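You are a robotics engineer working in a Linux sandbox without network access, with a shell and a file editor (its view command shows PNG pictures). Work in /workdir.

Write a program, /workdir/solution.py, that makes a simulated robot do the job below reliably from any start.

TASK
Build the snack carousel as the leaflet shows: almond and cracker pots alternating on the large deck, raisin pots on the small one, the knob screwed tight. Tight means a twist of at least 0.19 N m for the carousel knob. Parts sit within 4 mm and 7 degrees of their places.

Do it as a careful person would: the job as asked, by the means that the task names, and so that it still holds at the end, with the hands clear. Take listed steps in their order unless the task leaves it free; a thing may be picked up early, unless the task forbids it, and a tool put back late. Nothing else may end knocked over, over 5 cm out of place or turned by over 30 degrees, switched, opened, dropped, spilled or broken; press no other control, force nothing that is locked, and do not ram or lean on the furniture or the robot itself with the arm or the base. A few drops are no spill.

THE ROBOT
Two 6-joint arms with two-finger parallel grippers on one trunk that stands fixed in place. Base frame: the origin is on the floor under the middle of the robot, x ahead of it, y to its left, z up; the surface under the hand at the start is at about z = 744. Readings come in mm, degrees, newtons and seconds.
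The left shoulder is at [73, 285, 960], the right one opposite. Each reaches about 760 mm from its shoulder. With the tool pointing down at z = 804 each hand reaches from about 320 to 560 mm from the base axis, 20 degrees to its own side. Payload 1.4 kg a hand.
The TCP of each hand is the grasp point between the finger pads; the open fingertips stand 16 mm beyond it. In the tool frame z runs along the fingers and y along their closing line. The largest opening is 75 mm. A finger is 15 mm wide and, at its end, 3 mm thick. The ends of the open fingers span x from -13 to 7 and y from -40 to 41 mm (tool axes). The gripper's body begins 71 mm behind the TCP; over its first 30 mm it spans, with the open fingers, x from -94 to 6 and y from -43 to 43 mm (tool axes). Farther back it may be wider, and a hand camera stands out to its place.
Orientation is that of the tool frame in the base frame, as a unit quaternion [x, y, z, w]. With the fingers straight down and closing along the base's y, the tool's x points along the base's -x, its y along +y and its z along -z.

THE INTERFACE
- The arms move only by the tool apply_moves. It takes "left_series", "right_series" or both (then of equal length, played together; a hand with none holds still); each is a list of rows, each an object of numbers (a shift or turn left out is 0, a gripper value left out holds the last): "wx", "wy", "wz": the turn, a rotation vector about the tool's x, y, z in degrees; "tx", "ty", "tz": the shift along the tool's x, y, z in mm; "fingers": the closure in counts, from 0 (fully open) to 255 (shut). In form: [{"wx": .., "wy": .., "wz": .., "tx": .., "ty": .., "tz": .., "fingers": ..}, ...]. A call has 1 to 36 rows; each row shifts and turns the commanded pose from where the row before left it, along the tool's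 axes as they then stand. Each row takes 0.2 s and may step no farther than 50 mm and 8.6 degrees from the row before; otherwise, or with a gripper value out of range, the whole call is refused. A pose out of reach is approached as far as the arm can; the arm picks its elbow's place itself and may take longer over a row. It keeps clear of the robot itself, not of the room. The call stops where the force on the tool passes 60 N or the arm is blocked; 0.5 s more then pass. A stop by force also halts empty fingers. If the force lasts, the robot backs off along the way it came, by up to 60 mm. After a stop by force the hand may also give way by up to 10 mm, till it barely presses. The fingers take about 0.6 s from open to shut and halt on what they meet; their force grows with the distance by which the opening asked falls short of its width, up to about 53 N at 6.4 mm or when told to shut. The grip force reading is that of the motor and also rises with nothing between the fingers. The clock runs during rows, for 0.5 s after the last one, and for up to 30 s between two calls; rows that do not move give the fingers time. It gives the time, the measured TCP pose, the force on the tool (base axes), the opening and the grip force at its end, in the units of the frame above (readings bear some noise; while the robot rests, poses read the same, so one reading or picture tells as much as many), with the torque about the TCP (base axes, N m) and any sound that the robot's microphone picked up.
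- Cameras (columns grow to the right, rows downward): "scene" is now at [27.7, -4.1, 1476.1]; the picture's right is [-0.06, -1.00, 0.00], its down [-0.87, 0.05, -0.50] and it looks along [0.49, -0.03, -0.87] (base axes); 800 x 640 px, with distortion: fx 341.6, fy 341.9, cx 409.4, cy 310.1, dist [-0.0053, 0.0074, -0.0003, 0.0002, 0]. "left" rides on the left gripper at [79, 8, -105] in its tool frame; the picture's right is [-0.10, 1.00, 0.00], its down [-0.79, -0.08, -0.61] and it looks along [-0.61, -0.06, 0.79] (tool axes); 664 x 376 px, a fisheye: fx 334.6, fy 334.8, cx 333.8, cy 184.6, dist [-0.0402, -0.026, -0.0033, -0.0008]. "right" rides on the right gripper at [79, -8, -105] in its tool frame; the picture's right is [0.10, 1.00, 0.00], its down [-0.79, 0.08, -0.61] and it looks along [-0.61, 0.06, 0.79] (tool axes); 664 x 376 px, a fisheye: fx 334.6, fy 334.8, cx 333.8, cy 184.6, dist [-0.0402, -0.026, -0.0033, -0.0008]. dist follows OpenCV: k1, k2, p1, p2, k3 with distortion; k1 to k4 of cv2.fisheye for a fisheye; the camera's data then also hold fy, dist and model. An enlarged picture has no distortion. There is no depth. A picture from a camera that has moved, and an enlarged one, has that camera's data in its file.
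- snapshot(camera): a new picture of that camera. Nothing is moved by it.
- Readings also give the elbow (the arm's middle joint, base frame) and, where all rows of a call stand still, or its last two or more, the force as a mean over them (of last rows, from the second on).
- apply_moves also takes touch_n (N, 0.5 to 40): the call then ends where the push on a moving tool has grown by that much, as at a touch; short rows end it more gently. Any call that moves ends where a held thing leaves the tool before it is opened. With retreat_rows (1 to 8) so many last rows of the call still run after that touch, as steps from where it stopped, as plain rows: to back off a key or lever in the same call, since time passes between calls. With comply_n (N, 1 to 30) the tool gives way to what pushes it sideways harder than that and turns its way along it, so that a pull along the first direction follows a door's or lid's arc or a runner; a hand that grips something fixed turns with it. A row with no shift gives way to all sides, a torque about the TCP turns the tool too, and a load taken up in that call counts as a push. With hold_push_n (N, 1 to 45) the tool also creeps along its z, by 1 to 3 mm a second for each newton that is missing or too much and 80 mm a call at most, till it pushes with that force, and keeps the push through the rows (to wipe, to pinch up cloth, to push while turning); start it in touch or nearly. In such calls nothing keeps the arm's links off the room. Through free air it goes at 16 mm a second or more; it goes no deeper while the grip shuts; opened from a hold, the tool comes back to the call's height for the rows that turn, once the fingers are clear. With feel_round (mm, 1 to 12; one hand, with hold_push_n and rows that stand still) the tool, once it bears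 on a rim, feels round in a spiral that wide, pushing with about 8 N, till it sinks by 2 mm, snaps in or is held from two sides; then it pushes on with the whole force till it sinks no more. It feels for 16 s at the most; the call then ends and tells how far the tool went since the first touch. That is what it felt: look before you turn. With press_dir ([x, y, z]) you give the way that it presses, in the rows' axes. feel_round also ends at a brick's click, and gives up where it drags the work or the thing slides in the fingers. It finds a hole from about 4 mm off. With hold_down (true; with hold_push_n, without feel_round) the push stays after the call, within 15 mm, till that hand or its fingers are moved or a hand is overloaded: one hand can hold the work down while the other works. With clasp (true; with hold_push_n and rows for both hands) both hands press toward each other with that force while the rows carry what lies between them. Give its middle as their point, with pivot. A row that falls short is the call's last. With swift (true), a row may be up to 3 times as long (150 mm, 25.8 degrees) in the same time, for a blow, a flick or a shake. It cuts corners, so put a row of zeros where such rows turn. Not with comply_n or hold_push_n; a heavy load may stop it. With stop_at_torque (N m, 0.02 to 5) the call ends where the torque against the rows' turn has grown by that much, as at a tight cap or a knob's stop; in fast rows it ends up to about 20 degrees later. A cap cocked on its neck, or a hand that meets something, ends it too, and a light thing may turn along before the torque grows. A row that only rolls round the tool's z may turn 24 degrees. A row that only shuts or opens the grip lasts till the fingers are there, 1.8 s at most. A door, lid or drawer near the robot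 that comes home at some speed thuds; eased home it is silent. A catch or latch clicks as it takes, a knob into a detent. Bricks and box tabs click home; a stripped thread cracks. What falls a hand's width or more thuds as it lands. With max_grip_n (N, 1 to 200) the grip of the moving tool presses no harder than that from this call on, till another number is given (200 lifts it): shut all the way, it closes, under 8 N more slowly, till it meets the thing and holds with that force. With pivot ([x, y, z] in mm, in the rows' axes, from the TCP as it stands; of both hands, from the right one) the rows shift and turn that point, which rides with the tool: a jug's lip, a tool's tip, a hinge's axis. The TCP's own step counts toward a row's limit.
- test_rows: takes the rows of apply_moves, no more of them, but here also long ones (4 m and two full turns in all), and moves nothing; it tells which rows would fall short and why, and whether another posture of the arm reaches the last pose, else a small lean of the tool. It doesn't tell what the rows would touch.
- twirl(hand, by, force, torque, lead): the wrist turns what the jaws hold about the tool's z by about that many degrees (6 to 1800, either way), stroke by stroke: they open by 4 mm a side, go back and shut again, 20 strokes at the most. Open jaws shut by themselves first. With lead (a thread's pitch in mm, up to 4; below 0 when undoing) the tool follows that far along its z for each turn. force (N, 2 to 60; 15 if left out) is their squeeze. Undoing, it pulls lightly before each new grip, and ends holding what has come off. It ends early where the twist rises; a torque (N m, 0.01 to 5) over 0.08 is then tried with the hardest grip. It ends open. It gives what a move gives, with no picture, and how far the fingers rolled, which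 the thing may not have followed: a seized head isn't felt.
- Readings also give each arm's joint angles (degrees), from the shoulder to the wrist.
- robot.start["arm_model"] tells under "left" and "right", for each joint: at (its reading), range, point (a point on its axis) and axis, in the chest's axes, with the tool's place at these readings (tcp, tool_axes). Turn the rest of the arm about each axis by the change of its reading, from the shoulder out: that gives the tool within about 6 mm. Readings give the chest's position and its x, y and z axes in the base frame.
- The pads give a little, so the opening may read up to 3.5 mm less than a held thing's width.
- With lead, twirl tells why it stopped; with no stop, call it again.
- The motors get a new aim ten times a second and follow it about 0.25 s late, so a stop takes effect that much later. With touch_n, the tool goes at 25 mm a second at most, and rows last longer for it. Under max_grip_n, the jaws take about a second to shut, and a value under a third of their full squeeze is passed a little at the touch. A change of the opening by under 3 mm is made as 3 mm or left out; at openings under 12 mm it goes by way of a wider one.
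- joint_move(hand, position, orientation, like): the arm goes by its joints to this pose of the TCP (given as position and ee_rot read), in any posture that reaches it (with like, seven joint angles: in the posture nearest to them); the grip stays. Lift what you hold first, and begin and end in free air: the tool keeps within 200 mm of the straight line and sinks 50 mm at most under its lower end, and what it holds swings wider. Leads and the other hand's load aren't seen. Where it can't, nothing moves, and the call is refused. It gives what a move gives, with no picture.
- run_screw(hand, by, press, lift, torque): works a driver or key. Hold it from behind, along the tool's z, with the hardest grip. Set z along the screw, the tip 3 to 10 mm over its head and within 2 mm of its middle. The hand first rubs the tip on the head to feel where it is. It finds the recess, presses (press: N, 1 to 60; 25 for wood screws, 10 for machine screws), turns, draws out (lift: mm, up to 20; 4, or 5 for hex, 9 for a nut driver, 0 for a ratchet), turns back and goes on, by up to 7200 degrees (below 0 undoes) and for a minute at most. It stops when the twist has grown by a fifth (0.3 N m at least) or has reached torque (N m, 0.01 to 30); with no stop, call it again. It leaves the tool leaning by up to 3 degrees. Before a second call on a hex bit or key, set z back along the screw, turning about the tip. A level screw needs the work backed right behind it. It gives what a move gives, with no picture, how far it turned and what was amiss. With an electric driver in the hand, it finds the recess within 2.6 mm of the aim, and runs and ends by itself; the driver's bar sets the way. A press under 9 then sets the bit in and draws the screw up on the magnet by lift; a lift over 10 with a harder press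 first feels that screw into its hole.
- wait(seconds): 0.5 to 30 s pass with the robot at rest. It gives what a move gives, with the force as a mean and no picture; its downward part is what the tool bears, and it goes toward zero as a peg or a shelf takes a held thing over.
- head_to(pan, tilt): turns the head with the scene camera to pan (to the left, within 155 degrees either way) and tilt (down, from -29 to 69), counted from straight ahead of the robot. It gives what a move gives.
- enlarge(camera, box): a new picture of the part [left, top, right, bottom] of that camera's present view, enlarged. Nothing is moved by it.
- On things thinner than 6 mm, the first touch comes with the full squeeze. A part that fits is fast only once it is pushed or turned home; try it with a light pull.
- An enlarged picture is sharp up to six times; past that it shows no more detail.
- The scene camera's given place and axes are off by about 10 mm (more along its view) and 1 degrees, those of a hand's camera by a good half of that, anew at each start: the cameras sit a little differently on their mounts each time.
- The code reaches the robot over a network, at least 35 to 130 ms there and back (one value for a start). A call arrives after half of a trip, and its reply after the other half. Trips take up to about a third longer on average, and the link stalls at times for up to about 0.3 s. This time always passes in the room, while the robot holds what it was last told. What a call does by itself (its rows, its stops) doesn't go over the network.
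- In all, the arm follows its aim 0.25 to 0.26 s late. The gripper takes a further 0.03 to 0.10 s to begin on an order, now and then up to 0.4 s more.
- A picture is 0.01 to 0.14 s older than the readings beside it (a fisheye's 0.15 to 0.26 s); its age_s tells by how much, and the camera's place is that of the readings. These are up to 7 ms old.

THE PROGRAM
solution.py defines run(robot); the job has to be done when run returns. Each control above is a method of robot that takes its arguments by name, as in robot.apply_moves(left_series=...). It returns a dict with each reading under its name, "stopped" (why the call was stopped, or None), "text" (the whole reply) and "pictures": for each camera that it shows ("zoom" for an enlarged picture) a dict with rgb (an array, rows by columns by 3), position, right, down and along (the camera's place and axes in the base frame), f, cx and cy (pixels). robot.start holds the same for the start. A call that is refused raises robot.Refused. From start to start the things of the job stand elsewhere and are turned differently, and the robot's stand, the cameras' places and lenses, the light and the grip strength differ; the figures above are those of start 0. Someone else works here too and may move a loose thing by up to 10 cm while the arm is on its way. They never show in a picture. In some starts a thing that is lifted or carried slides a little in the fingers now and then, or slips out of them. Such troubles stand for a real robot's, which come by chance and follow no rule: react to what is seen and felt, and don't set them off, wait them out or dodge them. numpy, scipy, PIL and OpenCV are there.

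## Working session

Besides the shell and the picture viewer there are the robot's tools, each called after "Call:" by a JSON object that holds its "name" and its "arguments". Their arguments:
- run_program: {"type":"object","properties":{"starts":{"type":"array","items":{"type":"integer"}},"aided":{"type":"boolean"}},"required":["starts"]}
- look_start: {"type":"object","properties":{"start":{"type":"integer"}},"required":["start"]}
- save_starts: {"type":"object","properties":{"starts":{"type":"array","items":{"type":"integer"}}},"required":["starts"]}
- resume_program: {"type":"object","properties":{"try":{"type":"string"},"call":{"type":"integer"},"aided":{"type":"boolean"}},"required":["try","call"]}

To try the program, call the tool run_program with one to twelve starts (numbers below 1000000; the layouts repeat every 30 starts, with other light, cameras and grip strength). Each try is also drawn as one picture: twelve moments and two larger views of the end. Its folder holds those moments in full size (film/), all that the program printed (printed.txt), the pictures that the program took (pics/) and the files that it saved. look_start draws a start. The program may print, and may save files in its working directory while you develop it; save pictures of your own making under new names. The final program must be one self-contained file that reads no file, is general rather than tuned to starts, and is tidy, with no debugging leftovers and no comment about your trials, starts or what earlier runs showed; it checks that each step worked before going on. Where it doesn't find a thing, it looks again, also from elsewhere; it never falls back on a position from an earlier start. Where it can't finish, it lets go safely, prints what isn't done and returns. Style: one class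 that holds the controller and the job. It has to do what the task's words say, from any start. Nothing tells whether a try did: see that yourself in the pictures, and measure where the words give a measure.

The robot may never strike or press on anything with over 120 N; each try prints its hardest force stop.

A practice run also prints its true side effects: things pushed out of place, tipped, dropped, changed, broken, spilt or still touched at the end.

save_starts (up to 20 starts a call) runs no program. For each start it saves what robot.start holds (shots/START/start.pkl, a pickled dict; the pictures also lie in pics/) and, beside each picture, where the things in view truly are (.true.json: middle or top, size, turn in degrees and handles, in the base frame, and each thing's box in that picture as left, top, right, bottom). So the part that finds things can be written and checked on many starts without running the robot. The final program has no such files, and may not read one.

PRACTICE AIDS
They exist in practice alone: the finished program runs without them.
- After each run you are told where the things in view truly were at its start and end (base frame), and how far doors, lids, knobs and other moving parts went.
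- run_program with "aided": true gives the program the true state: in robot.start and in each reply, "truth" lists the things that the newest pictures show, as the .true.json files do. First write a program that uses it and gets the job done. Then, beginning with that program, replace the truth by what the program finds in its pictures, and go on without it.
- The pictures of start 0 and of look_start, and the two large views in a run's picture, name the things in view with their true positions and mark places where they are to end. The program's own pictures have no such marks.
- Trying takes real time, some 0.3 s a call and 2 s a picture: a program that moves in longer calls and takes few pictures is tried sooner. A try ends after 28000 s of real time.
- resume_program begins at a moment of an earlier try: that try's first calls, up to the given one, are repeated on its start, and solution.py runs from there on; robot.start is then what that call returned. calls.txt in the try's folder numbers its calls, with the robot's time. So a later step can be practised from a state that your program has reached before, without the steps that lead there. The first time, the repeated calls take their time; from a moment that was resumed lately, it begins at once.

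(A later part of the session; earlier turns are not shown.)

```bash
cd /workdir && sed -n 288,318p src/w_job.py; cat src/a_kin.py
```

```text
        self.glide(arm, tool, 6)
        self.settle(arm, tool, 1.2, 2)
        self.set_fingers(arm, 0, 7, max_grip_n=GRIP_FORCES.get(part.kind, 22))
        print('  closed %.1f/%.1f' % (arm.width, part.girth), difference(arm.tool, tool)[:3])  #D
        scene.drop(part)
        if abs(arm.width + 1 - part.girth) > 4:
            raise Trouble(f"the fingers missed the {part.kind}")
        held = part.at(inverse(arm.tool) @ part.pose)
        pinch = held.on_axis(grip[2, 3])
        arm.held = held.at(shifted(turn_about(pinch, aligning(held.axis, held.axis * [1, 0, 1])) @ held.pose, pinch * [0, -1, 0]))
        self.glide(arm, self.staging(arm, arm.tool, UP, 22))

    def hover(self, arm, base, goal, entry):
        """Brings the held part over its goal and measures both anew. Gives the tool's pose for the goal, and
        how far short of that it has to let go."""
        goal_on_base = inverse(base.pose) @ goal.pose
        for _ in range(3):
            held = arm.held
            costs, short = setting_costs(arm, self.room(), goal, inverse(held.pose)[None], entry)
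            if np.isinf(costs.min()):
                raise Trouble(f"the {goal.kind} cannot be set there as it is held")
            relative = goal_on_base @ frame(spin(UP, AROUND[costs.argmin()]))
            tool = base.pose @ relative @ inverse(held.pose)
            self.come_to(arm, tool, UP, entry + 20)
            self.glide(arm, shifted(tool, (entry + 18) * UP))
            self.check_hold(arm, base is not goal)
            if angle_between(held.axis, arm.held.axis) < 8:
                break
        return base.pose @ relative @ inverse(arm.held.pose), short.flat[costs.argmin()]

    def let_go(self, arm, direction):
import contextlib
import copy
import itertools
from functools import cache, cached_property

import cv2
import numpy as np
from scipy import ndimage, optimize
from scipy.spatial.distance import cdist
from scipy.spatial.transform import Rotation

UP = np.array([0.0, 0.0, 1.0])
TABLE = 740.0  # The world frame is laid so that the table top has this height; arms and cameras are fitted to it.

# ---------------------------------------------------------------- geometry


def unit(v):
    v = np.asarray(v, float)
    return v / np.maximum(np.linalg.norm(v, axis=-1, keepdims=True), 1e-12)


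def norm(v):
    return np.linalg.norm(v, axis=-1)


def frame(rot=np.eye(3), pos=np.zeros(3)):
    """4x4 poses from rotation matrices and positions."""
    pose = np.zeros(np.broadcast_shapes(np.shape(rot)[:-2], np.shape(pos)[:-1]) + (4, 4))
    pose[..., :3, :3], pose[..., :3, 3], pose[..., 3, 3] = rot, pos, 1
    return pose


def inverse(pose):
    return frame(pose[:3, :3].T, -pose[:3, :3].T @ pose[:3, 3])


def carry(pose, points):
    """Points taken through a pose, or through each of many poses."""
    return np.asarray(points) @ np.swapaxes(pose[..., :3, :3], -1, -2) + (
        pose[:3, 3] if pose.ndim == 2 else pose[..., None, :3, 3])


def rotation(turn):
    """Rotation matrices from rotation vectors in degrees."""
    return Rotation.from_rotvec(np.radians(turn).reshape(-1, 3)).as_matrix().reshape(np.shape(turn) + (3,))


def spin(axis, degrees):
    return rotation(unit(axis) * np.asarray(degrees, float)[..., None])


def turn_of(rot):
    """Rotation vector in degrees."""
    return np.degrees(Rotation.from_matrix(rot).as_rotvec())


def turn_about(point, rot):
    return frame(rot, point - rot @ point)


def shifted(pose, by):
    return frame(pose[..., :3, :3], pose[..., :3, 3] + by)


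def nudge(about, values):
    """The motion that turns about a point by a rotation vector (degrees) and then shifts."""
    return shifted(turn_about(about, rotation(values[3:6])), values[:3])


def difference(pose, other):
    """Shift and turn that lead from the other pose to this one."""
    return np.concatenate([pose[..., :3, 3] - other[:3, 3], turn_of(pose[..., :3, :3] @ other[:3, :3].T)], -1)


def angle_between(a, b):
    return np.degrees(np.arccos(np.clip(np.sum(unit(a) * unit(b), -1), -1, 1)))


def aligning(a, b):
    """The shortest rotation that takes direction a to direction b."""
    axis = np.cross(unit(a), unit(b))
    if norm(axis) < 1e-9:
        return np.eye(3) if np.dot(a, b) > 0 else spin(across(a)[0], 180)
    return spin(axis, angle_between(a, b))


def across(axis):
    """Two unit vectors square to the axis and to each other."""
    first = unit(np.cross([0, 1.0, 0] if abs(axis[1]) < 0.9 else [0, 0, 1.0], axis))
    return first, np.cross(axis, first)


def blend(a, b, share):
    turn = Rotation.from_matrix(a[:3, :3].T @ b[:3, :3]).as_rotvec()
    return frame(a[:3, :3] @ Rotation.from_rotvec(turn * share).as_matrix(),
                 a[:3, 3] + share * (b[:3, 3] - a[:3, 3]))


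def line_of_poses(a, b, step, step_degrees):
    count = max(norm(b[:3, 3] - a[:3, 3]) / step,
                norm(turn_of(a[:3, :3].T @ b[:3, :3])) / step_degrees)
    count = max(1, int(np.ceil(count - 1e-6)))
    return [blend(a, b, (i + 1) / count) for i in range(count)]


# -------------------------------------------------------------------- arms


class Kinematics:
    """Closed-form kinematics of one arm. Joints: yaw, shoulder, elbow, wrist pitch, wrist yaw, roll."""

    def __init__(self, side, model, chest):
        point, axis = np.array(model["point"]) + chest, np.array(model["axis"])
        self.sign = 1.0 if side == "right" else -1.0
        self.limits = np.delete(np.array(model["range"]), 2, axis=0)
        self.base = np.append(point[0, :2], point[1, 2])
        self.shoulder = norm(point[1] - self.base)
        self.upper = norm(point[3] - point[1])
        self.fore = norm(point[4] - point[3])
        self.bend = np.radians(model["at"][3] - angle_between(point[3] - point[1], point[4] - point[3]))
        wrist = point[5] + axis[5] * np.dot(point[6] - point[5], axis[5])
        self.link = norm(wrist - point[4])
        self.wrist_in_tool = np.array(model["tool_axes"]) @ (wrist - chest - model["tcp"])

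    def solve(self, poses):
        """Joint angles for many poses, and how far the elbow is from being stretched (degrees)."""
        rot, z = poses[:, :3, :3], poses[:, :3, 2]
        wrist = poses[:, :3, 3] + rot @ self.wrist_in_tool
        yaw = np.arctan2(wrist[:, 1] - self.base[1], wrist[:, 0] - self.base[0])
        out = np.stack([np.cos(yaw), np.sin(yaw), 0 * yaw], 1)
        side = np.cross(UP, out)
        sideways = np.sum(z * side, 1)
        link = unit(z - sideways[:, None] * side)
        pitch = np.arctan2(np.sum(link * out, 1), link[:, 2]) % (2 * np.pi)
        knuckle = wrist - self.link * link - self.base
        ahead, high = np.sum(knuckle * out, 1) - self.shoulder, knuckle[:, 2]
        cosine = (ahead ** 2 + high ** 2 - self.upper ** 2 - self.fore ** 2) / (2 * self.upper * self.fore)
        fold = np.arccos(np.clip(cosine, -1, 0.94))
        lift = np.arctan2(ahead, high) - np.arctan2(self.fore * np.sin(fold), self.upper + self.fore * np.cos(fold))
        rest_x = np.cross(side, link)
        roll = np.arctan2(np.sum(np.cross(rest_x, rot[:, :, 0]) * z, 1), np.sum(rest_x * rot[:, :, 0], 1))
        joints = np.stack([self.sign * yaw, lift, fold + self.bend, pitch - lift - fold - self.bend,
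                           np.pi / 2 - self.sign * np.arcsin(np.clip(sideways, -1, 1)), self.sign * roll], 1)
        return np.degrees(joints), np.degrees(fold) - 200 * np.maximum(cosine - 0.94, 0)

    def chain(self, joints):
        """Tool poses for many joint angles, and the places of shoulder, elbow, knuckle and wrist."""
        yaw, lift, fold, pitch, swing, roll = np.radians(joints).T[..., None]
        out = np.hstack([np.cos(yaw), self.sign * np.sin(yaw), 0 * yaw])
        side = np.cross(UP, out)

        def ray(angle):
            return np.sin(angle) * out + np.cos(angle) * UP

        link = ray(lift + fold + pitch)
        steps = [self.shoulder * out, self.upper * ray(lift), self.fore * ray(lift + fold - self.bend), self.link * link]
        places = self.base + np.cumsum(np.stack(steps, 1), 1)
        z = np.sin(swing) * link + self.sign * np.cos(swing) * side
        rest_x = np.cross(side, link)
        x = np.cos(roll) * rest_x + self.sign * np.sin(roll) * np.cross(z, rest_x)
        rot = np.stack([x, np.cross(z, x), z], 2)
        return frame(rot, places[:, 3] - rot @ self.wrist_in_tool), places

    def torques(self, joints, load):
        """What the weight of the links and of a load (kg) puts on the four middle joints, in N m."""
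        poses, places = self.chain(joints)
        shoulder, elbow, knuckle, wrist = places.transpose(1, 0, 2)
        x, _, z, tip = poses[:, :3].transpose(2, 0, 1)
        side = unit(np.cross(UP, shoulder - self.base))
        masses = [(1.3, (shoulder + elbow) / 2), (1.0, (elbow + knuckle) / 2), (0.4, 0.3 * knuckle + 0.7 * wrist),
                  (1.1, wrist + 64 * z + 6 * x), (load, tip)]
        levers = np.stack([sum(mass * (place - places[:, i]) for mass, place in masses[i:]) for i in range(4)], 1)
        axes = np.stack([side, side, side, self.sign * unit(np.cross(side, z))], 1)
        return np.sum(np.cross(levers, -0.00981 * UP) * axes, 2)


class Arm:
    """What one arm reads and was told, with a model of how far it truly is from that.

    The model's values: shift and turn of the arm's base, joint offsets, sag per torque, play of the
    first joint, and shift and turn of the camera on its mount."""

    TYPICAL = np.r_[0, 0, 0, 0, -0.9, 0, 0, 0, 0.7, 0, 0, 0, 0.06, -0.1, 0.97, 1.35, -0.12, np.zeros(6)]
    SPREAD = np.r_[[15] * 3, [0.7] * 3, [1] * 3, [2.5] * 3, 0.1, 0.15, 0.4, 0.5, 0.06, [0.7] * 3, [0.2] * 3]
    WANDER = np.r_[np.zeros(6), [0.04] * 3, [0.08] * 3, np.zeros(11)]
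    FRICTION = np.array([0.14, 0.3, 0.1, 0.07, 0.12, 0.17])  # Degrees by which each joint stops short.
    GIVE = np.array([0.716, 0.716, 5.73, 5.73])  # Degrees by which the four middle joints yield to 1 N m of a load.

    def __init__(self, side, start):
        self.side = side
        self.kinematics = Kinematics(side, start["arm_model"][side], np.array(start["chest position"]))
        self.errors = self.TYPICAL.copy()
        self.angles, self.held = None, None
        self.slack = self.lead = self.bias = self.load = 0.0
        self.read(start)
        self.command = self.reading
        self.mount = inverse(self.reading) @ View(start["pictures"][side]).pose

    def read(self, reply):
        self.reading = frame(Rotation.from_quat(reply[self.side + "_ee_rot"]).as_matrix(), reply[self.side + "_position"])
        self.width = reply[self.side + "_width"]
        self.torque = np.array(reply[self.side + "_wrist_torque"])
        self.force = np.array(reply[self.side + "_ft_force"])
        angles = np.delete(reply[self.side + "_joint angles"], 2)
        # The angles come rounded; the tool's pose gives the finer digits.
        poses = self.kinematics.chain(angles + 0.1 * np.eye(7, 6, -1))[0]
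        weights = np.array([1, 1, 1, 0.6, 0.6, 0.6])
        slopes = difference(poses[1:], poses[0]) / 0.1 * weights
        angles += np.linalg.solve(slopes @ slopes.T + 3 * np.eye(6), slopes @ (difference(self.reading, poses[0]) * weights))
        if self.angles is not None:
            self.slack = np.clip(self.slack + (angles[0] - self.angles[0]) / 0.11, -1, 1)
        self.angles = angles

    def adjust(self, change):
        self.errors = self.errors + change

    def deviation(self, joints, errors, slack):
        """How far the true joint angles lie from the read ones."""
        sag = errors[..., 12:16] * self.kinematics.torques(joints, self.load)
        return errors[..., 6:12] + np.column_stack([errors[..., 16] * slack + 0 * sag[:, 0], sag, 0 * sag[:, 0]])

    def cameras(self, angles, slack, errors):
        """True poses of the hand's camera at these readings, for many values of the model."""
        joints = angles + errors[:, 6:12]
        tools = self.kinematics.chain(angles + self.deviation(joints, errors, slack))[0]
        bases = shifted(turn_about(self.kinematics.base, rotation(errors[:, 3:6])), errors[:, :3])
        return bases @ tools @ frame(rotation(errors[:, 20:]) @ self.mount[:3, :3], self.mount[:3, 3] + errors[:, 17:20])

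    def camera(self, view):
        """The true pose of the camera for a view, and its slopes by the model's values."""
        poses = self.cameras(view.angles, view.slack, self.errors + 0.01 * np.eye(24, 23, -1))
        return poses[0], difference(poses[1:], poses[0]).T / 0.01

    @property
    def base(self):
        return nudge(self.kinematics.base, self.errors[:6])

    @property
    def lens(self):
        """The camera's true pose in the tool frame."""
        return nudge(self.mount[:3, 3], self.errors[17:]) @ self.mount

    @property
    def joints(self):
        return self.angles + self.deviation(self.angles[None] + self.errors[6:12], self.errors, self.slack)[0]

    @property
    def tool(self):
        return self.chain(self.joints[None])[0][0]

    @property
    def carried(self):
        """The held part as it is in the room."""
        return self.held.at(self.tool @ self.held.pose)

    def chain(self, joints):
        poses, places = self.kinematics.chain(joints)
        return self.base @ poses, carry(self.base, places)

    def solve(self, poses):
        """True joint angles for true tool poses, and the room left to the nearest limit (degrees)."""
        joints, fold = self.kinematics.solve(inverse(self.base) @ poses)
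        low, high = self.kinematics.limits.T
        offsets = self.errors[6:12]
        room = np.minimum(joints - low - np.maximum(offsets, 0), high + np.minimum(offsets, 0) - joints).min(1)
        return joints, np.minimum(room - 2, (fold - 22) / 2)

    def commands(self, tools, press=0):
        """The poses to ask for so that the tool truly goes through these, pressing down with so many newtons,
        and the angles to expect at the end."""
        aim, asked, rate = self.angles, [], 0.3 if press or self.load < 0 else 0.09
        for joints in self.solve(np.array(tools))[0][:, None]:
            self.load += np.clip((self.held.mass if self.held else 0) - press / 9.81 - self.load, -rate, rate)
            last, aim = aim, (joints - self.deviation(joints, self.errors, self.slack))[0]
            self.lead = np.clip(self.lead + 4 * (aim - last), -self.FRICTION, self.FRICTION)
            give = self.GIVE * (self.kinematics.torques(joints, self.load) - self.kinematics.torques(joints, 0))[0]
            asked.append(aim + self.lead + self.bias - np.pad(give, 1))
        return self.kinematics.chain(np.clip(asked, *(self.kinematics.limits + [0.5, -0.5]).T))[0], aim
```

View /workdir/runs/018_start19/film.png

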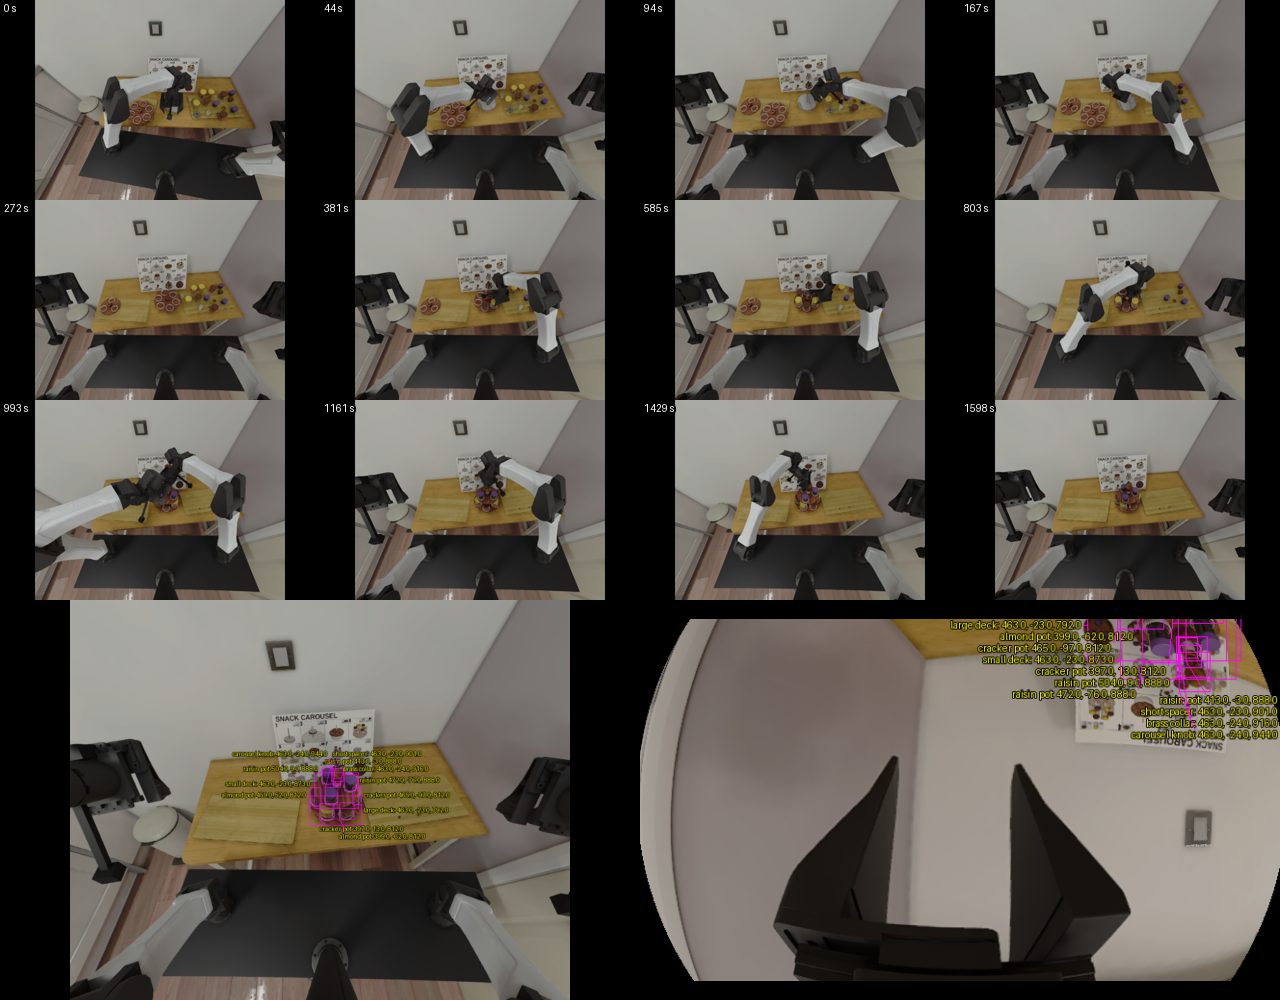

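```bash
cd /workdir && ls runs/018_start19; cat lg.sh; cat src/x_rec.py; ./lg.sh 018_start19 'STEP|TROUBLE|stroke|extra|pressed|first|sank' 120
```

```text
calls.txt
film
film.png
log.pkl
pics
printed.txt
solution.py
state.pkl
#!/bin/bash
# lg.sh RUN [from-regex] [lines]
grep -v "stops so far" runs/$1/printed.txt | grep -v "^   see.* + .*\] $" | grep -v '^ *$' | cut -c1-150 | sed -n "/${2:-.}/,\$p" | head -${3:-100}
import pickle, time, traceback
np.set_printoptions(precision=1,suppress=True,linewidth=170)
class Rec:
    def __init__(s,robot):
        s.r=robot; s.start=robot.start; s.Refused=robot.Refused; s.log=[('start',{},s.strip(robot.start))]; s.misses=[]; s.t=0; s.states={}; s.views={}
    def strip(s,r):
        o=dict(r); o['pictures']={c:{k:v for k,v in p.items() if k!='rgb'} for c,p in r.get('pictures',{}).items()}; return o
    def __getattr__(s,n):
        def f(**k):
            r=getattr(s.r,n)(**k); s.log.append((n,k,s.strip(r))); s.t=r.get('t',s.t)
            for l in r['text'].split('\n'):
                if l and not r.get('pictures') and not l.startswith(('t:','left','right','chest','head','scene','zoom','Picture','picture','truth','stops so far')): print('   !! call',len(s.log)-1,l[:90],r.get('left_position'),r.get('right_position'),s.t)
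            return r
        return f
    def held(s,x,views,part,arm,seen):
        h=part.at(inverse(arm.tool)@part.pose); t=''
        for view,ok in zip(views,seen):
            view.pose=view.carrier.camera(view)[0]; e=Edges.of(view,part,3,x.scene.parts); t+=' %d%s%.2f/%.1f'%(view.n,'-+'[ok],support([e]),e.share_in_view)
            s.views[view.n]=(view.pose,[(p.kind,p.pose.copy(),p.scale) for p in x.scene.parts+[part]],np.packbits(view.blocked))
        print('   hold'+t,h.middle-arm.held.middle,difference(h.pose,arm.held.pose)[3:])
    def keep(s,x):
        S=x.scene; things=[S.estimate,S.head,*x.arms,*S.parts]; P=lambda p:p and (p.kind,p.pose.copy(),p.scale)
        s.states[len(s.log)-1]=copy.deepcopy(dict(arms=[{**{k:v for k,v in vars(a).items() if k!='kinematics'},'held':P(a.held)} for a in x.arms],head=S.head.pose,scale=S.scale,cov=S.estimate.covariance,
            owners=[things.index(o) for o in S.estimate.owners],furniture={k:v for k,v in vars(S.furniture).items() if k!='view'},**{k:[P(p) for p in getattr(S,k)] for k in('loose','stack','pots')}))
    def save(s): pickle.dump(s.log,open('log.pkl','wb')); pickle.dump(dict(states=s.states,misses=s.misses,views=s.views),open('state.pkl','wb'))
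def restore(x,d):
    S=x.scene=Scene.__new__(Scene); S.head=Head(d['head']); S.estimate=Estimate(d['scale']); S.furniture=Furniture.__new__(Furniture); vars(S.furniture).update(d['furniture']); S.last_seen={}
    for k in('loose','stack','pots'): setattr(S,k,[Part(*p) for p in d[k]])
    for a,v in zip(x.arms,d['arms']): vars(a).update(v); a.held=v['held'] and Part(*v['held'])
    S.foot=S.stack[0]; things=[S.estimate,S.head,*x.arms,*S.parts]; S.estimate.owners=[things[i] for i in d['owners']]; S.estimate.covariance=d['cov']
def spy(rec):
    obs=Scene.observe
    def observe(S,view,H=(),**k):
        a=view.carrier; H=list(H)
        if not isinstance(a,Arm) or not rec.states: return obs(S,view,H,**k)
        near=min(S.parts,key=lambda p:p.distance(a.tool[:3,3])); b=near.top-a.tool[:3,3]; ok=obs(S,view,H,**k)
        E=[(p,Edges.of(view,p,3,S.parts+H)) for p in S.parts]; low=min([(support([e]),p.kind) for p,e in E if e.share_in_view>.7 and e.trust.sum()>15],default=(1,''))
        print('   see',view.n,'-+'[ok],near.kind,'%.2f/%.2f'%(support([dict(E)[near]]),dict(E)[near].share_in_view),near.top-a.tool[:3,3]-b,'low %.2f %s'%low if low[0]<.6 else '')
        rec.views[view.n]=(view.pose,[(p.kind,p.pose.copy(),p.scale) for p in S.parts+H],np.packbits(view.blocked)); return ok
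    Scene.observe=observe
RESUME=None
def run(robot):
    robot=Rec(robot); spy(robot); t=time.time()
    if RESUME: robot.start=RESUME['start']
    x=CarouselBuilder(robot)
    if RESUME:
        restore(x,RESUME['state']); x.survey=lambda:0; del STEPS[:len(x.scene.stack)+len(x.scene.pots)-1]
    try: x.build()
    except Exception: print(traceback.format_exc())
    if x.scene: robot.keep(x)
    robot.save(); print('\n'*1500); print('END t',robot.t,'real %.0f cpu %.0f'%(time.time()-t,time.process_time()))
```

```bash
cd /workdir && grep -E 'STEP|TROUBLE|stroke|extra|pressed|first|sank' runs/018_start19/printed.txt | cut -c1-150
```

```text
STEP bearing 0 call 62 t 103.0
STEP large deck 0 call 97 t 181.3
STEP pot 0 call 133 t 244.3
TROUBLE stopped in row 5 (right hand): the held thing left the tool; the commanded pose is now the measured one
STEP pot 1 call 143 t 266.3
STEP pot 0 call 187 t 341.9
STEP pot 0 call 211 t 391.0
TROUBLE stopped in row 7 (right hand): the held thing left the tool; the commanded pose is now the measured one
STEP pot 1 call 219 t 410.2
TROUBLE stopped in row 8 (right hand): the held thing left the tool; the commanded pose is now the measured one
STEP pot 2 call 247 t 457.1
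STEP pot 0 call 293 t 541.6
STEP pot 0 call 318 t 597.2
STEP pot 0 call 341 t 643.9
STEP long spacer 0 call 366 t 685.5
STEP small deck 0 call 409 t 760.5
STEP pot 0 call 443 t 822.2
STEP pot 0 call 470 t 871.1
STEP pot 0 call 494 t 918.8
STEP short spacer 0 call 519 t 966.8
STEP collar 0 call 547 t 1015.9
TROUBLE stopped in row 10 (right hand): the held thing left the tool; the commanded pose is now the measured one
STEP collar 1 call 557 t 1034.3
STEP knob 0 call 607 t 1112.3
TROUBLE the knob did not go onto the stud
STEP knob 1 call 658 t 1187.6
   first 52.49637874071996 105.0
   sank [ 2.3 -7.   0.6] [ 0.4 -0.1  0. ] [-3.6 -4.9 -0.7]
STEP tight 0 call 679 t 1224.6
   strokes left 142.5 54.99999999999998
   pressed 2 [ 3.7 -6.3  0.3 -1.8 -0.9  0.1] [ 5. -1. -5.] [ 5.5 -6.4  1.6]
   stroke 0 gap 13.3 w 39.8 turned 142 [ 1.5 -8.2 -1.9 -0.8  1.1  0.1] [13. 69.  9.] [-4.4 -2.5  0.3] 
   pressed 2 [ 3.5 -5.8  0.2 -1.6 -1.1  0.1] [7. 3. 1.] [ 1.8 -1.3  1.7]
   stroke 1 gap 12.7 w 39.0 turned 142 [ 1.5 -7.6 -1.3 -0.8  1.   0. ] [40. 64.  9.] [-4.1 -1.5  0.4] 
   pressed 6 [ 3.4 -4.7 -0.9 -0.9 -0.8  0. ] [  8. -12.  -8.] [-1.3  3.6  1.6]
   stroke 2 gap 12.1 w 39.5 turned 142 [ 0.8 -6.9 -1.5 -0.6  1.4  0. ] [16. 59.  9.] [-4.6 -1.4  3.6] 
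   pressed 6 [ 2.7 -5.6  0.6 -1.5 -0.6  0.3] [ -3. -13.   0.] [-0.6  0.3  5. ]
   stroke 3 gap 11.5 w 39.8 turned 142 [ 1.3 -6.4 -0.8 -0.8  1.3  0.3] [ 8. 46.  7.] [-3.9 -1.   3.4] 
   pressed 6 [ 2.7 -5.5  0.1 -1.5 -0.6  0.1] [ -7. -12.  -2.] [ 1.6 -1.4  4.4]
   stroke 4 gap 10.9 w 39.0 turned 142 [ 1.3 -7.5 -0.7 -0.5  0.7  0. ] [18. 66.  2.] [ 7.7 -4.6  6.5] 
   pressed 6 [ 2.6 -5.7  0.8 -1.5 -0.8 -0.2] [  1. -14.  -7.] [1.2 0.2 4.2]
   stroke 5 gap 10.3 w 39.5 turned 141 [ 0.7 -7.1  0.  -1.   1.6 -0.2] [22. 86.  5.] [-2.4 -1.2  3.3] 
   pressed 6 [-0.1  0.6 -0.   0.3 -0.2 -0.1] [17. 19.  2.] [ 2.  -1.7  7.2]
   stroke 6 gap 9.1 w 39.8 turned 142 [-1.3 -1.7 -1.6  0.6  0.9 -0.1] [-9.  2.  4.] [-6.4  1.2  4.1] 
   pressed 6 [-0.4  0.2 -0.5  0.4  0.  -0. ] [ 0. -4.  0.] [0.8 1.3 5.5]
   stroke 7 gap 8.5 w 39.5 turned 142 [-0.9 -1.4 -1.5  0.6  0.7 -0. ] [-1.  2.  4.] [ 4.5 -0.8  7. ] 
   pressed 6 [-0.2  0.2  1.1  0.1 -0.1  0.2] [ 6. 11. -1.] [ 0.1 -1.3  8.1]
   stroke 8 gap 8.0 w 39.5 turned 142 [-1.5 -1.6 -0.5  0.5  1.   0.2] [-8. 19.  3.] [-3.9  1.1  4.6] 
   pressed 6 [-0.8  0.3 -0.3  0.3  0.1 -0.3] [ 8. 18.  0.] [ 1.  -1.4  6.4]
   stroke 9 gap 7.7 w 39.8 turned 142 [-1.  -0.4 -1.7  0.4  0.7 -0.3] [-20.  -5.   8.] [-5.   2.6  4.1] 
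   pressed 6 [-0.8  0.5 -1.7  0.2  0.4  0.1] [-4. -8. -1.] [-3.3  5.7  3.3]
   stroke 10 gap 7.1 w 39.5 turned 142 [-0.7  0.5 -2.9  0.6  0.8  0. ] [34. -4.  7.] [-5.5  0.7  5.6] 
   pressed 6 [-0.9  0.6 -2.5  0.4  0.4  0.3] [ -2. -26.  -6.] [-1.1  2.   2.2]
   stroke 11 gap 6.5 w 39.2 turned 143 [-0.7  0.  -3.7  0.7  0.6  0.3] [ 0. -6.  6.] [-5.3  1.1  3.6] 
   pressed 6 [-0.3  0.5 -2.5  0.6  0.3 -0.4] [14.  8.  7.] [ 0.6 -1.3  6.1]
   stroke 12 gap 6.1 w 39.8 turned 143 [-1.  -0.5 -3.3  0.3  0.2 -0.4] [-33. -14.   6.] [-7.6  1.   3.2] 
   pressed 6 [ 0.5  0.7 -1.6  0.1 -0.   0.1] [-10.  -9.   6.] [-0.2 -0.9  4.7]
   stroke 13 gap 5.5 w 39.5 turned 143 [-1.4 -1.2 -2.9  0.3  0.7  0.1] [-19.  20.   6.] [-2.7  1.   2.7] 
   pressed 6 [-0.2  0.3  0.1  0.4 -0.   0. ] [ 1. -2.  0.] [-1.5  2.6  4.6]
   stroke 14 gap 4.9 w 39.2 turned 143 [-0.9 -0.6 -0.4  0.   0.5  0. ] [ 1. 15.  2.] [-4.8  0.6  3.5] 
   pressed 20 [-1.4  2.1 -5.8  1.   0.6 -0.1] [ -2. -15.   1.] [-0.4  1.7 18.6]
   stroke 15 gap 4.4 w 39.8 turned 143 [-4.5 -0.5 -6.2  1.1  1.2 -0.1] [-21.  -1.   5.] [-5.4  1.2 18.1] 
   pressed 20 [-1.3  2.2 -4.6  1.2  0.7  0. ] [-12. -29.  -2.] [-1.1  1.7 18.7]
   stroke 16 gap 3.8 w 39.2 turned 143 [-3.9 -0.8 -4.8  1.2  0.9 -0. ] [-17.   2.  22.] [-0.2 -1.  19.8] 
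   pressed 20 [-1.5  1.7  1.1  0.5  0.1 -0. ] [35. 22. 27.] [ 0.8 -1.1 19.4]
   stroke 17 gap 3.3 w 39.5 turned 12 [ 0.4  3.6  5.   0.2 -1.9 -0. ] [ 16.  -6. -10.] [-1.2  3.5  0.7] the torque grew by t
      extra -2 [-3.4  2.2 -1.4  0.6  0.2  2.4] [ 2. 13. 35.] [ 0.3 -0.1 20.9]
      extra 0 [-3.8  2.4 -2.4  0.6  0.3  0.6] [ 3.  0. 29.] [-0.5 -0.4 20.1]
      extra 2 [-3.8  2.9 -3.3  0.8  0.2 -1.3] [ 2.  9. 33.] [ 0.1 -0.8 19.6]
      extra 4 [-3.2  3.5 -3.7  0.2  0.1 -2.8] [ 7.  8. 46.] [ 0.2 -1.7 19.4]
      extra 6 [-3.   3.8 -4.2  0.1  0.  -4.3] [16. 12. 67.] [ 0.4 -1.2 19.7]
      extra 8 [-3.9  4.8 -4.6  0.4 -0.  -6.4] [44. 23. 86.] [ 0.  -3.6 19.7]
   pressed 20 [-4.8  1.2 -8.6  0.9  1.4 -0.2] [  4. -16.   9.] [-0.7  0.5 16.6]
   stroke 18 gap 3.6 w 39.8 turned 5 [-3.   3.  -4.3  0.6 -0.7 -0.2] [  6. -19. -19.] [-2.   6.4  0.8] the torque grew by t
      extra -2 [-4.8  1.7 -9.2  0.6  1.6  2.4] [ 1.  1. 32.] [-0.6 -1.3 18.2]
      extra 0 [-5.1  2.3 -9.8  0.8  1.7  0.3] [  3. -21.  27.] [-2.1 -0.4 16.6]
      extra 2 [ -5.2   2.3 -10.    0.5   1.2  -1.3] [41. 29. 77.] [ 0.3 -4.  18.7]
      extra 4 [ -5.4   2.9 -10.4   0.3   1.2  -2.8] [28. 18. 84.] [-0.4 -3.2 17.9]
      extra 6 [ -6.    3.1 -11.1   0.4   1.3  -5. ] [21.  3. 76.] [-0.4 -3.4 17.6]
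      extra 8 [ -5.8   3.1 -11.4   0.3   0.9  -6.4] [ -6. -18.  42.] [-0.3 -1.8 17.5]
      extra 10 [ -5.9   3.6 -12.   -0.    1.2  -8.7] [ 9. -1. 62.] [-1.1 -2.7 17. ]
      extra 12 [ -5.8   3.8 -12.4  -0.1   1.3 -10.2] [ 9. -4. 71.] [-0.5 -3.1 17.7]
```

```bash
cd /workdir && grep -E 'STEP|TROUBLE' runs/018_start5/printed.txt | cut -c1-150 | tr '\n' ';'; echo; grep -E 'stroke|extra|first|sank' runs/018_start5/printed.txt | cut -c1-150; grep -E 'STEP|TROUBLE' runs/018_start0/printed.txt | cut -c1-150 | tr '\n' ';'
```

```text
STEP bearing 0 call 62 t 102.6;STEP large deck 0 call 95 t 182.9;STEP pot 0 call 165 t 306.4;STEP pot 0 call 192 t 357.7;STEP pot 0 call 216 t 405.0;TROUBLE something is not where it was;STEP pot 1 call 219 t 416.1;STEP pot 0 call 266 t 496.7;STEP pot 0 call 291 t 550.8;STEP pot 0 call 315 t 603.9;STEP long spacer 0 call 337 t 643.3;STEP small deck 0 call 372 t 700.5;STEP pot 0 call 410 t 769.1;STEP pot 0 call 434 t 819.5;STEP pot 0 call 457 t 867.2;STEP short spacer 0 call 481 t 913.5;STEP collar 0 call 511 t 963.2;STEP knob 0 call 542 t 1011.8;STEP tight 0 call 586 t 1097.6;
   first 89.99775901524492 142.5
   sank [1.9 2.9 0.5] [-0.1  0.2  0.1] [ 0.2  0.1 -0.2]
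   strokes left 142.5 65.0
   stroke 0 gap 11.5 w 37.6 turned 142 [-3.4  3.2 -1.6 -0.1 -1.2  0.1] [-18.  -4.   2.] [-4.8  0.6  0.3] 
   stroke 1 gap 10.9 w 37.8 turned 143 [-3.9 -0.9  5.4 -1.6 -0.4  0.2] [-20.  19.   1.] [-5.2  1.   1.4] 
   stroke 2 gap 10.3 w 37.8 turned 143 [-4.6 -1.1  3.1 -1.2 -0.   0.5] [-14.  39.   1.] [-4.1 -1.   3.3] 
   stroke 3 gap 9.8 w 37.2 turned 143 [-2.5 -1.9  2.2 -1.2 -0.4  0.5] [ 0. 32.  2.] [-2.9 -1.3  4.8] 
   stroke 4 gap 9.2 w 37.6 turned 142 [-2.2 -2.   5.  -1.7 -0.4  0.2] [ 2. 49.  5.] [-3.3 -2.1  4.4] 
   stroke 5 gap 8.6 w 37.6 turned 143 [-6.3 -1.3 -3.8 -0.5 -1.2  0.2] [-32. -19.   6.] [-8.7  0.6  3.2] 
   stroke 6 gap 8.0 w 37.4 turned 142 [-4.9 -4.3  6.8 -1.7 -0.5  0.4] [ 2. 68.  2.] [-1.4 -3.8  4.1] 
   stroke 7 gap 7.5 w 37.4 turned 143 [-6.9 -4.5  4.  -1.4 -0.7  0.2] [-14.  14.   7.] [-6.5 -0.8  3.8] 
   stroke 8 gap 6.9 w 37.6 turned 143 [-7.1 -4.3  4.3 -2.  -0.5  0.2] [-11.  17.   3.] [-4.2  0.4  5.2] 
   stroke 9 gap 6.9 w 37.8 turned 143 [-3.4 -1.3 -1.9 -0.8 -0.9  0.5] [-22.   1.   5.] [-6.4  0.7  3.1] 
   stroke 10 gap 6.3 w 37.4 turned 143 [-4.3 -2.3  2.3 -1.1 -0.9  0.3] [-25.  19.   4.] [-3.6  0.4  4.2] 
   stroke 11 gap 5.7 w 37.6 turned 143 [-5.8 -4.   3.5 -1.5 -1.2  0. ] [-21.   2.   1.] [-3.2  0.5  4.2] 
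   stroke 12 gap 5.1 w 37.6 turned 143 [-7.7 -5.3  3.8 -1.7 -1.1  0.1] [-25.  -3.   1.] [-4.6 -1.1  4.8] 
   stroke 13 gap 4.5 w 37.2 turned 143 [-8.8 -6.2  4.5 -1.9 -0.7  0.1] [-12.   2.   6.] [-6.2  0.4  3.3] 
   stroke 14 gap 3.9 w 37.0 turned 144 [-11.   -9.5   6.7  -2.1  -0.5   0.1] [-13.  19.   4.] [-4.7 -2.7 19.8] 
   stroke 15 gap 3.3 w 37.2 turned 144 [-11.4  -8.7   2.6  -1.8  -0.7   0.2] [-21. -22.  15.] [-8.  -2.6 18. ] 
   stroke 16 gap 2.7 w 37.2 turned 57 [-0.  -2.2 12.3 -1.  -3.   0.2] [  3.  29. -25.] [-1.7  1.8  2.2]  the torque grew by 
      extra -2 [-3.7 -1.1  0.3  0.6 -0.6  2. ] [14. 11. 44.] [ 0.2 -1.5 19.8]
      extra 0 [-3.6 -1.4  1.1  0.5 -0.7 -0.1] [17. 18. 27.] [ 1.8 -3.3 19.7]
      extra 2 [-3.7 -1.5  0.5  0.5 -0.8 -2.1] [  3. -18.  28.] [ 0.3 -1.5 18.7]
      extra 4 [-4.  -0.9 -2.2  0.8 -0.4 -3.9] [25. 14. 62.] [-0.6 -3.  21.1]
      extra 6 [-4.4  0.4  1.6  0.5 -0.8 -5.8] [11. -5. 54.] [ 0.  -2.8 18.7]
      extra 8 [-4.6  1.5 -2.9  0.9 -0.3 -7.4] [ -5. -22.  53.] [-2.2 -0.4 19.1]
      extra 10 [-4.5  2.5 -3.1  0.9 -0.2 -8.9] [15. -7. 64.] [-3.  -1.1 19.6]
      extra 12 [ -4.1   3.4  -3.1   0.9  -0.1 -10.9] [ 8. -2. 49.] [-0.8 -2.2 19.4]
   stroke 17 gap 2.5 w 38.0 turned 10 [-3.6  6.7 -1.3  2.9 -1.3 -0.6] [ 14. -28. -10.] [-1.1  5.4  0.2] the torque grew by t
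      extra -2 [-4.1  0.5 -6.7  1.9  1.1  1.1] [32.  1. 47.] [ 0.1 -1.9 18.8]
      extra 0 [-4.9  1.6 -7.   2.1  0.9 -0.7] [28. -1. 43.] [-0.7 -1.4 17.7]
      extra 2 [-5.2  2.7 -7.   2.   0.8 -2.6] [ 32. -10.  45.] [-0.8 -2.  18.1]
      extra 4 [-5.2  3.5 -7.1  2.3  0.6 -4. ] [ 14. -12.  45.] [-1.6 -0.8 17.6]
      extra 6 [-4.9  5.1 -7.3  2.3  0.8 -5.9] [ 16. -21.  56.] [-0.2 -1.  17.1]
      extra 8 [-4.8  6.3 -7.2  2.3  0.6 -7.7] [23. -8. 67.] [ 0.5 -3.  17.3]
      extra 10 [-5.8  5.9 -7.4  2.3  0.7 -9.6] [12.  3. 60.] [-0.2 -1.8 18. ]
      extra 12 [ -4.8   7.8  -7.6   2.3   0.6 -11.2] [  5. -11.  53.] [-0.4 -0.9 18.3]
STEP bearing 0 call 62 t 104.4;STEP large deck 0 call 104 t 198.9;STEP pot 0 call 168 t 308.6;STEP pot 0 call 194 t 362.0;STEP pot 0 call 215 t 402.4;STEP pot 0 call 239 t 452.1;STEP pot 0 call 261 t 491.7;STEP pot 0 call 294 t 568.3;STEP long spacer 0 call 314 t 606.1;STEP small deck 0 call 354 t 662.7;TROUBLE the fingers missed the small deck;STEP small deck 1 call 367 t 692.7;TROUBLE no small deck is in sight;STEP small deck 2 call 523 t 937.9;TROUBLE stopped in row 6 (right hand): the arm was blocked (forearm on something outside); the commanded pose is now the measured one;STEP small deck 3 call 527 t 973.5;TROUBLE the fingers missed the small deck;STEP small deck 4 call 586 t 1092.2;TROUBLE the carousel is not where it was;STEP small deck 5 call 639 t 1191.2;TROUBLE the carousel is not where it was;
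```

```bash
cd /workdir; ./lg.sh 018_start0 'STEP small deck 0' 14; ./lg.sh 018_start0 'STEP small deck 2' 30; grep -n -E '^ *(35[4-9]|36[0-8])\b' runs/018_start0/calls.txt | cut -c1-200
```

```text
STEP small deck 0 call 354 t 662.7
 plan left small deck [523. 492. 765.] tilt 0 lean 20 hold 1 cost 4.6 take 3.8 stops 0 seat
  closed 0.0/28.5 [-326.  -286.6   80.9]
TROUBLE the fingers missed the small deck
STEP small deck 1 call 367 t 692.7
   !! call 422 the right forearm leant on something, up to 9 N [57.7, -68.8, 972.4] [614.4, 95.9, 938.9] 746.9
   !! call 422 stopped in row 5 (right hand): the arm was blocked (forearm on something outside); the com [57.7, -68.8, 972.4] [614.4, 95.9, 938.9] 74
   see 401 - almond pot 0.00/0.00 [0. 0. 0.] 
   see 405 - almond pot 0.00/0.00 [0. 0. 0.] 
   see 409 - almond pot 0.00/0.00 [0. 0. 0.] 
   see 413 - almond pot 0.00/0.00 [-0.  0.  0.] 
   see 417 - almond pot 0.00/0.00 [0. 0. 0.] 
   see 421 - almond pot 0.00/0.00 [0. 0. 0.] 
   see 426 - almond pot 0.00/0.00 [0. 0. 0.] 
STEP small deck 2 call 523 t 937.9
   !! call 524 the right forearm leant on something, up to 7 N [111.8, -70.2, 976.1] [527.0, -452.5, 858.8] 969.2
   !! call 525 the right forearm leant on something, up to 7 N [111.8, -70.2, 976.1] [527.0, -452.5, 858.8] 970.0
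   !! call 526 the right forearm leant on something, up to 7 N [111.8, -70.2, 976.1] [527.0, -452.5, 858.8] 971.2
   !! call 527 the right forearm leant on something, up to 28 N [112.1, -70.0, 976.1] [514.1, -444.8, 861.8] 973.5
   !! call 527 stopped in row 6 (right hand): the arm was blocked (forearm on something outside); the com [112.1, -70.0, 976.1] [514.1, -444.8, 861.8]
TROUBLE stopped in row 6 (right hand): the arm was blocked (forearm on something outside); the commanded pose is now the measured one
STEP small deck 3 call 527 t 973.5
   see 540 - cracker pot 0.00/0.00 [0. 0. 0.] 
   see 543 - cracker pot 0.00/0.00 [0. 0. 0.] 
   see 546 - cracker pot 0.00/0.00 [0. 0. 0.] 
   see 549 - cracker pot 0.00/0.00 [0. 0. 0.] 
   see 552 - cracker pot 0.00/0.00 [0. 0. 0.] 
   see 559 + almond pot 0.46/0.70 [ 0.7 -0.7 -0.1] low 0.24 almond pot
   see 562 - almond pot 0.00/0.00 [0. 0. 0.] 
   see 565 - almond pot 0.00/0.00 [0. 0. 0.] 
   see 568 + almond pot 0.00/0.00 [ 0.2 -0.1 -0. ] low 0.30 almond pot
   see 574 - almond pot 0.00/0.00 [0. 0. 0.] 
   see 577 - almond pot 0.00/0.00 [0. 0. 0.] 
  find small deck 0.76/0
  find raisin pot 1.15/0* 1.12/0* 1.05/0*
  find short spacer 0.94/0*
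  find knob 0.90/0*
  find collar 1.06/0*
  find small deck 0.76/0*
 plan left small deck [526. 495. 761.] tilt 0 lean -30 hold 1 cost 4.7 take 4.0 stops 0 seat
  closed 0.0/28.6 [13.2  4.2 -4.1]
TROUBLE the fingers missed the small deck
STEP small deck 4 call 586 t 1092.2
   see 596 - cracker pot 0.00/0.00 [0. 0. 0.] 
354:354 662.7 s snapshot
355:355 665.3 s apply_moves
356:356 666.8 s apply_moves
357:357 667.9 s wait
358:358 667.9 s snapshot
359:359 669.0 s apply_moves
360:360 675.4 s apply_moves
361:361 676.2 s apply_moves
362:362 678.0 s apply_moves
363:363 685.9 s apply_moves
364:364 688.1 s apply_moves
365:365 688.9 s apply_moves
366:366 689.7 s apply_moves
367:367 692.7 s apply_moves
368:368 694.1 s apply_moves
```

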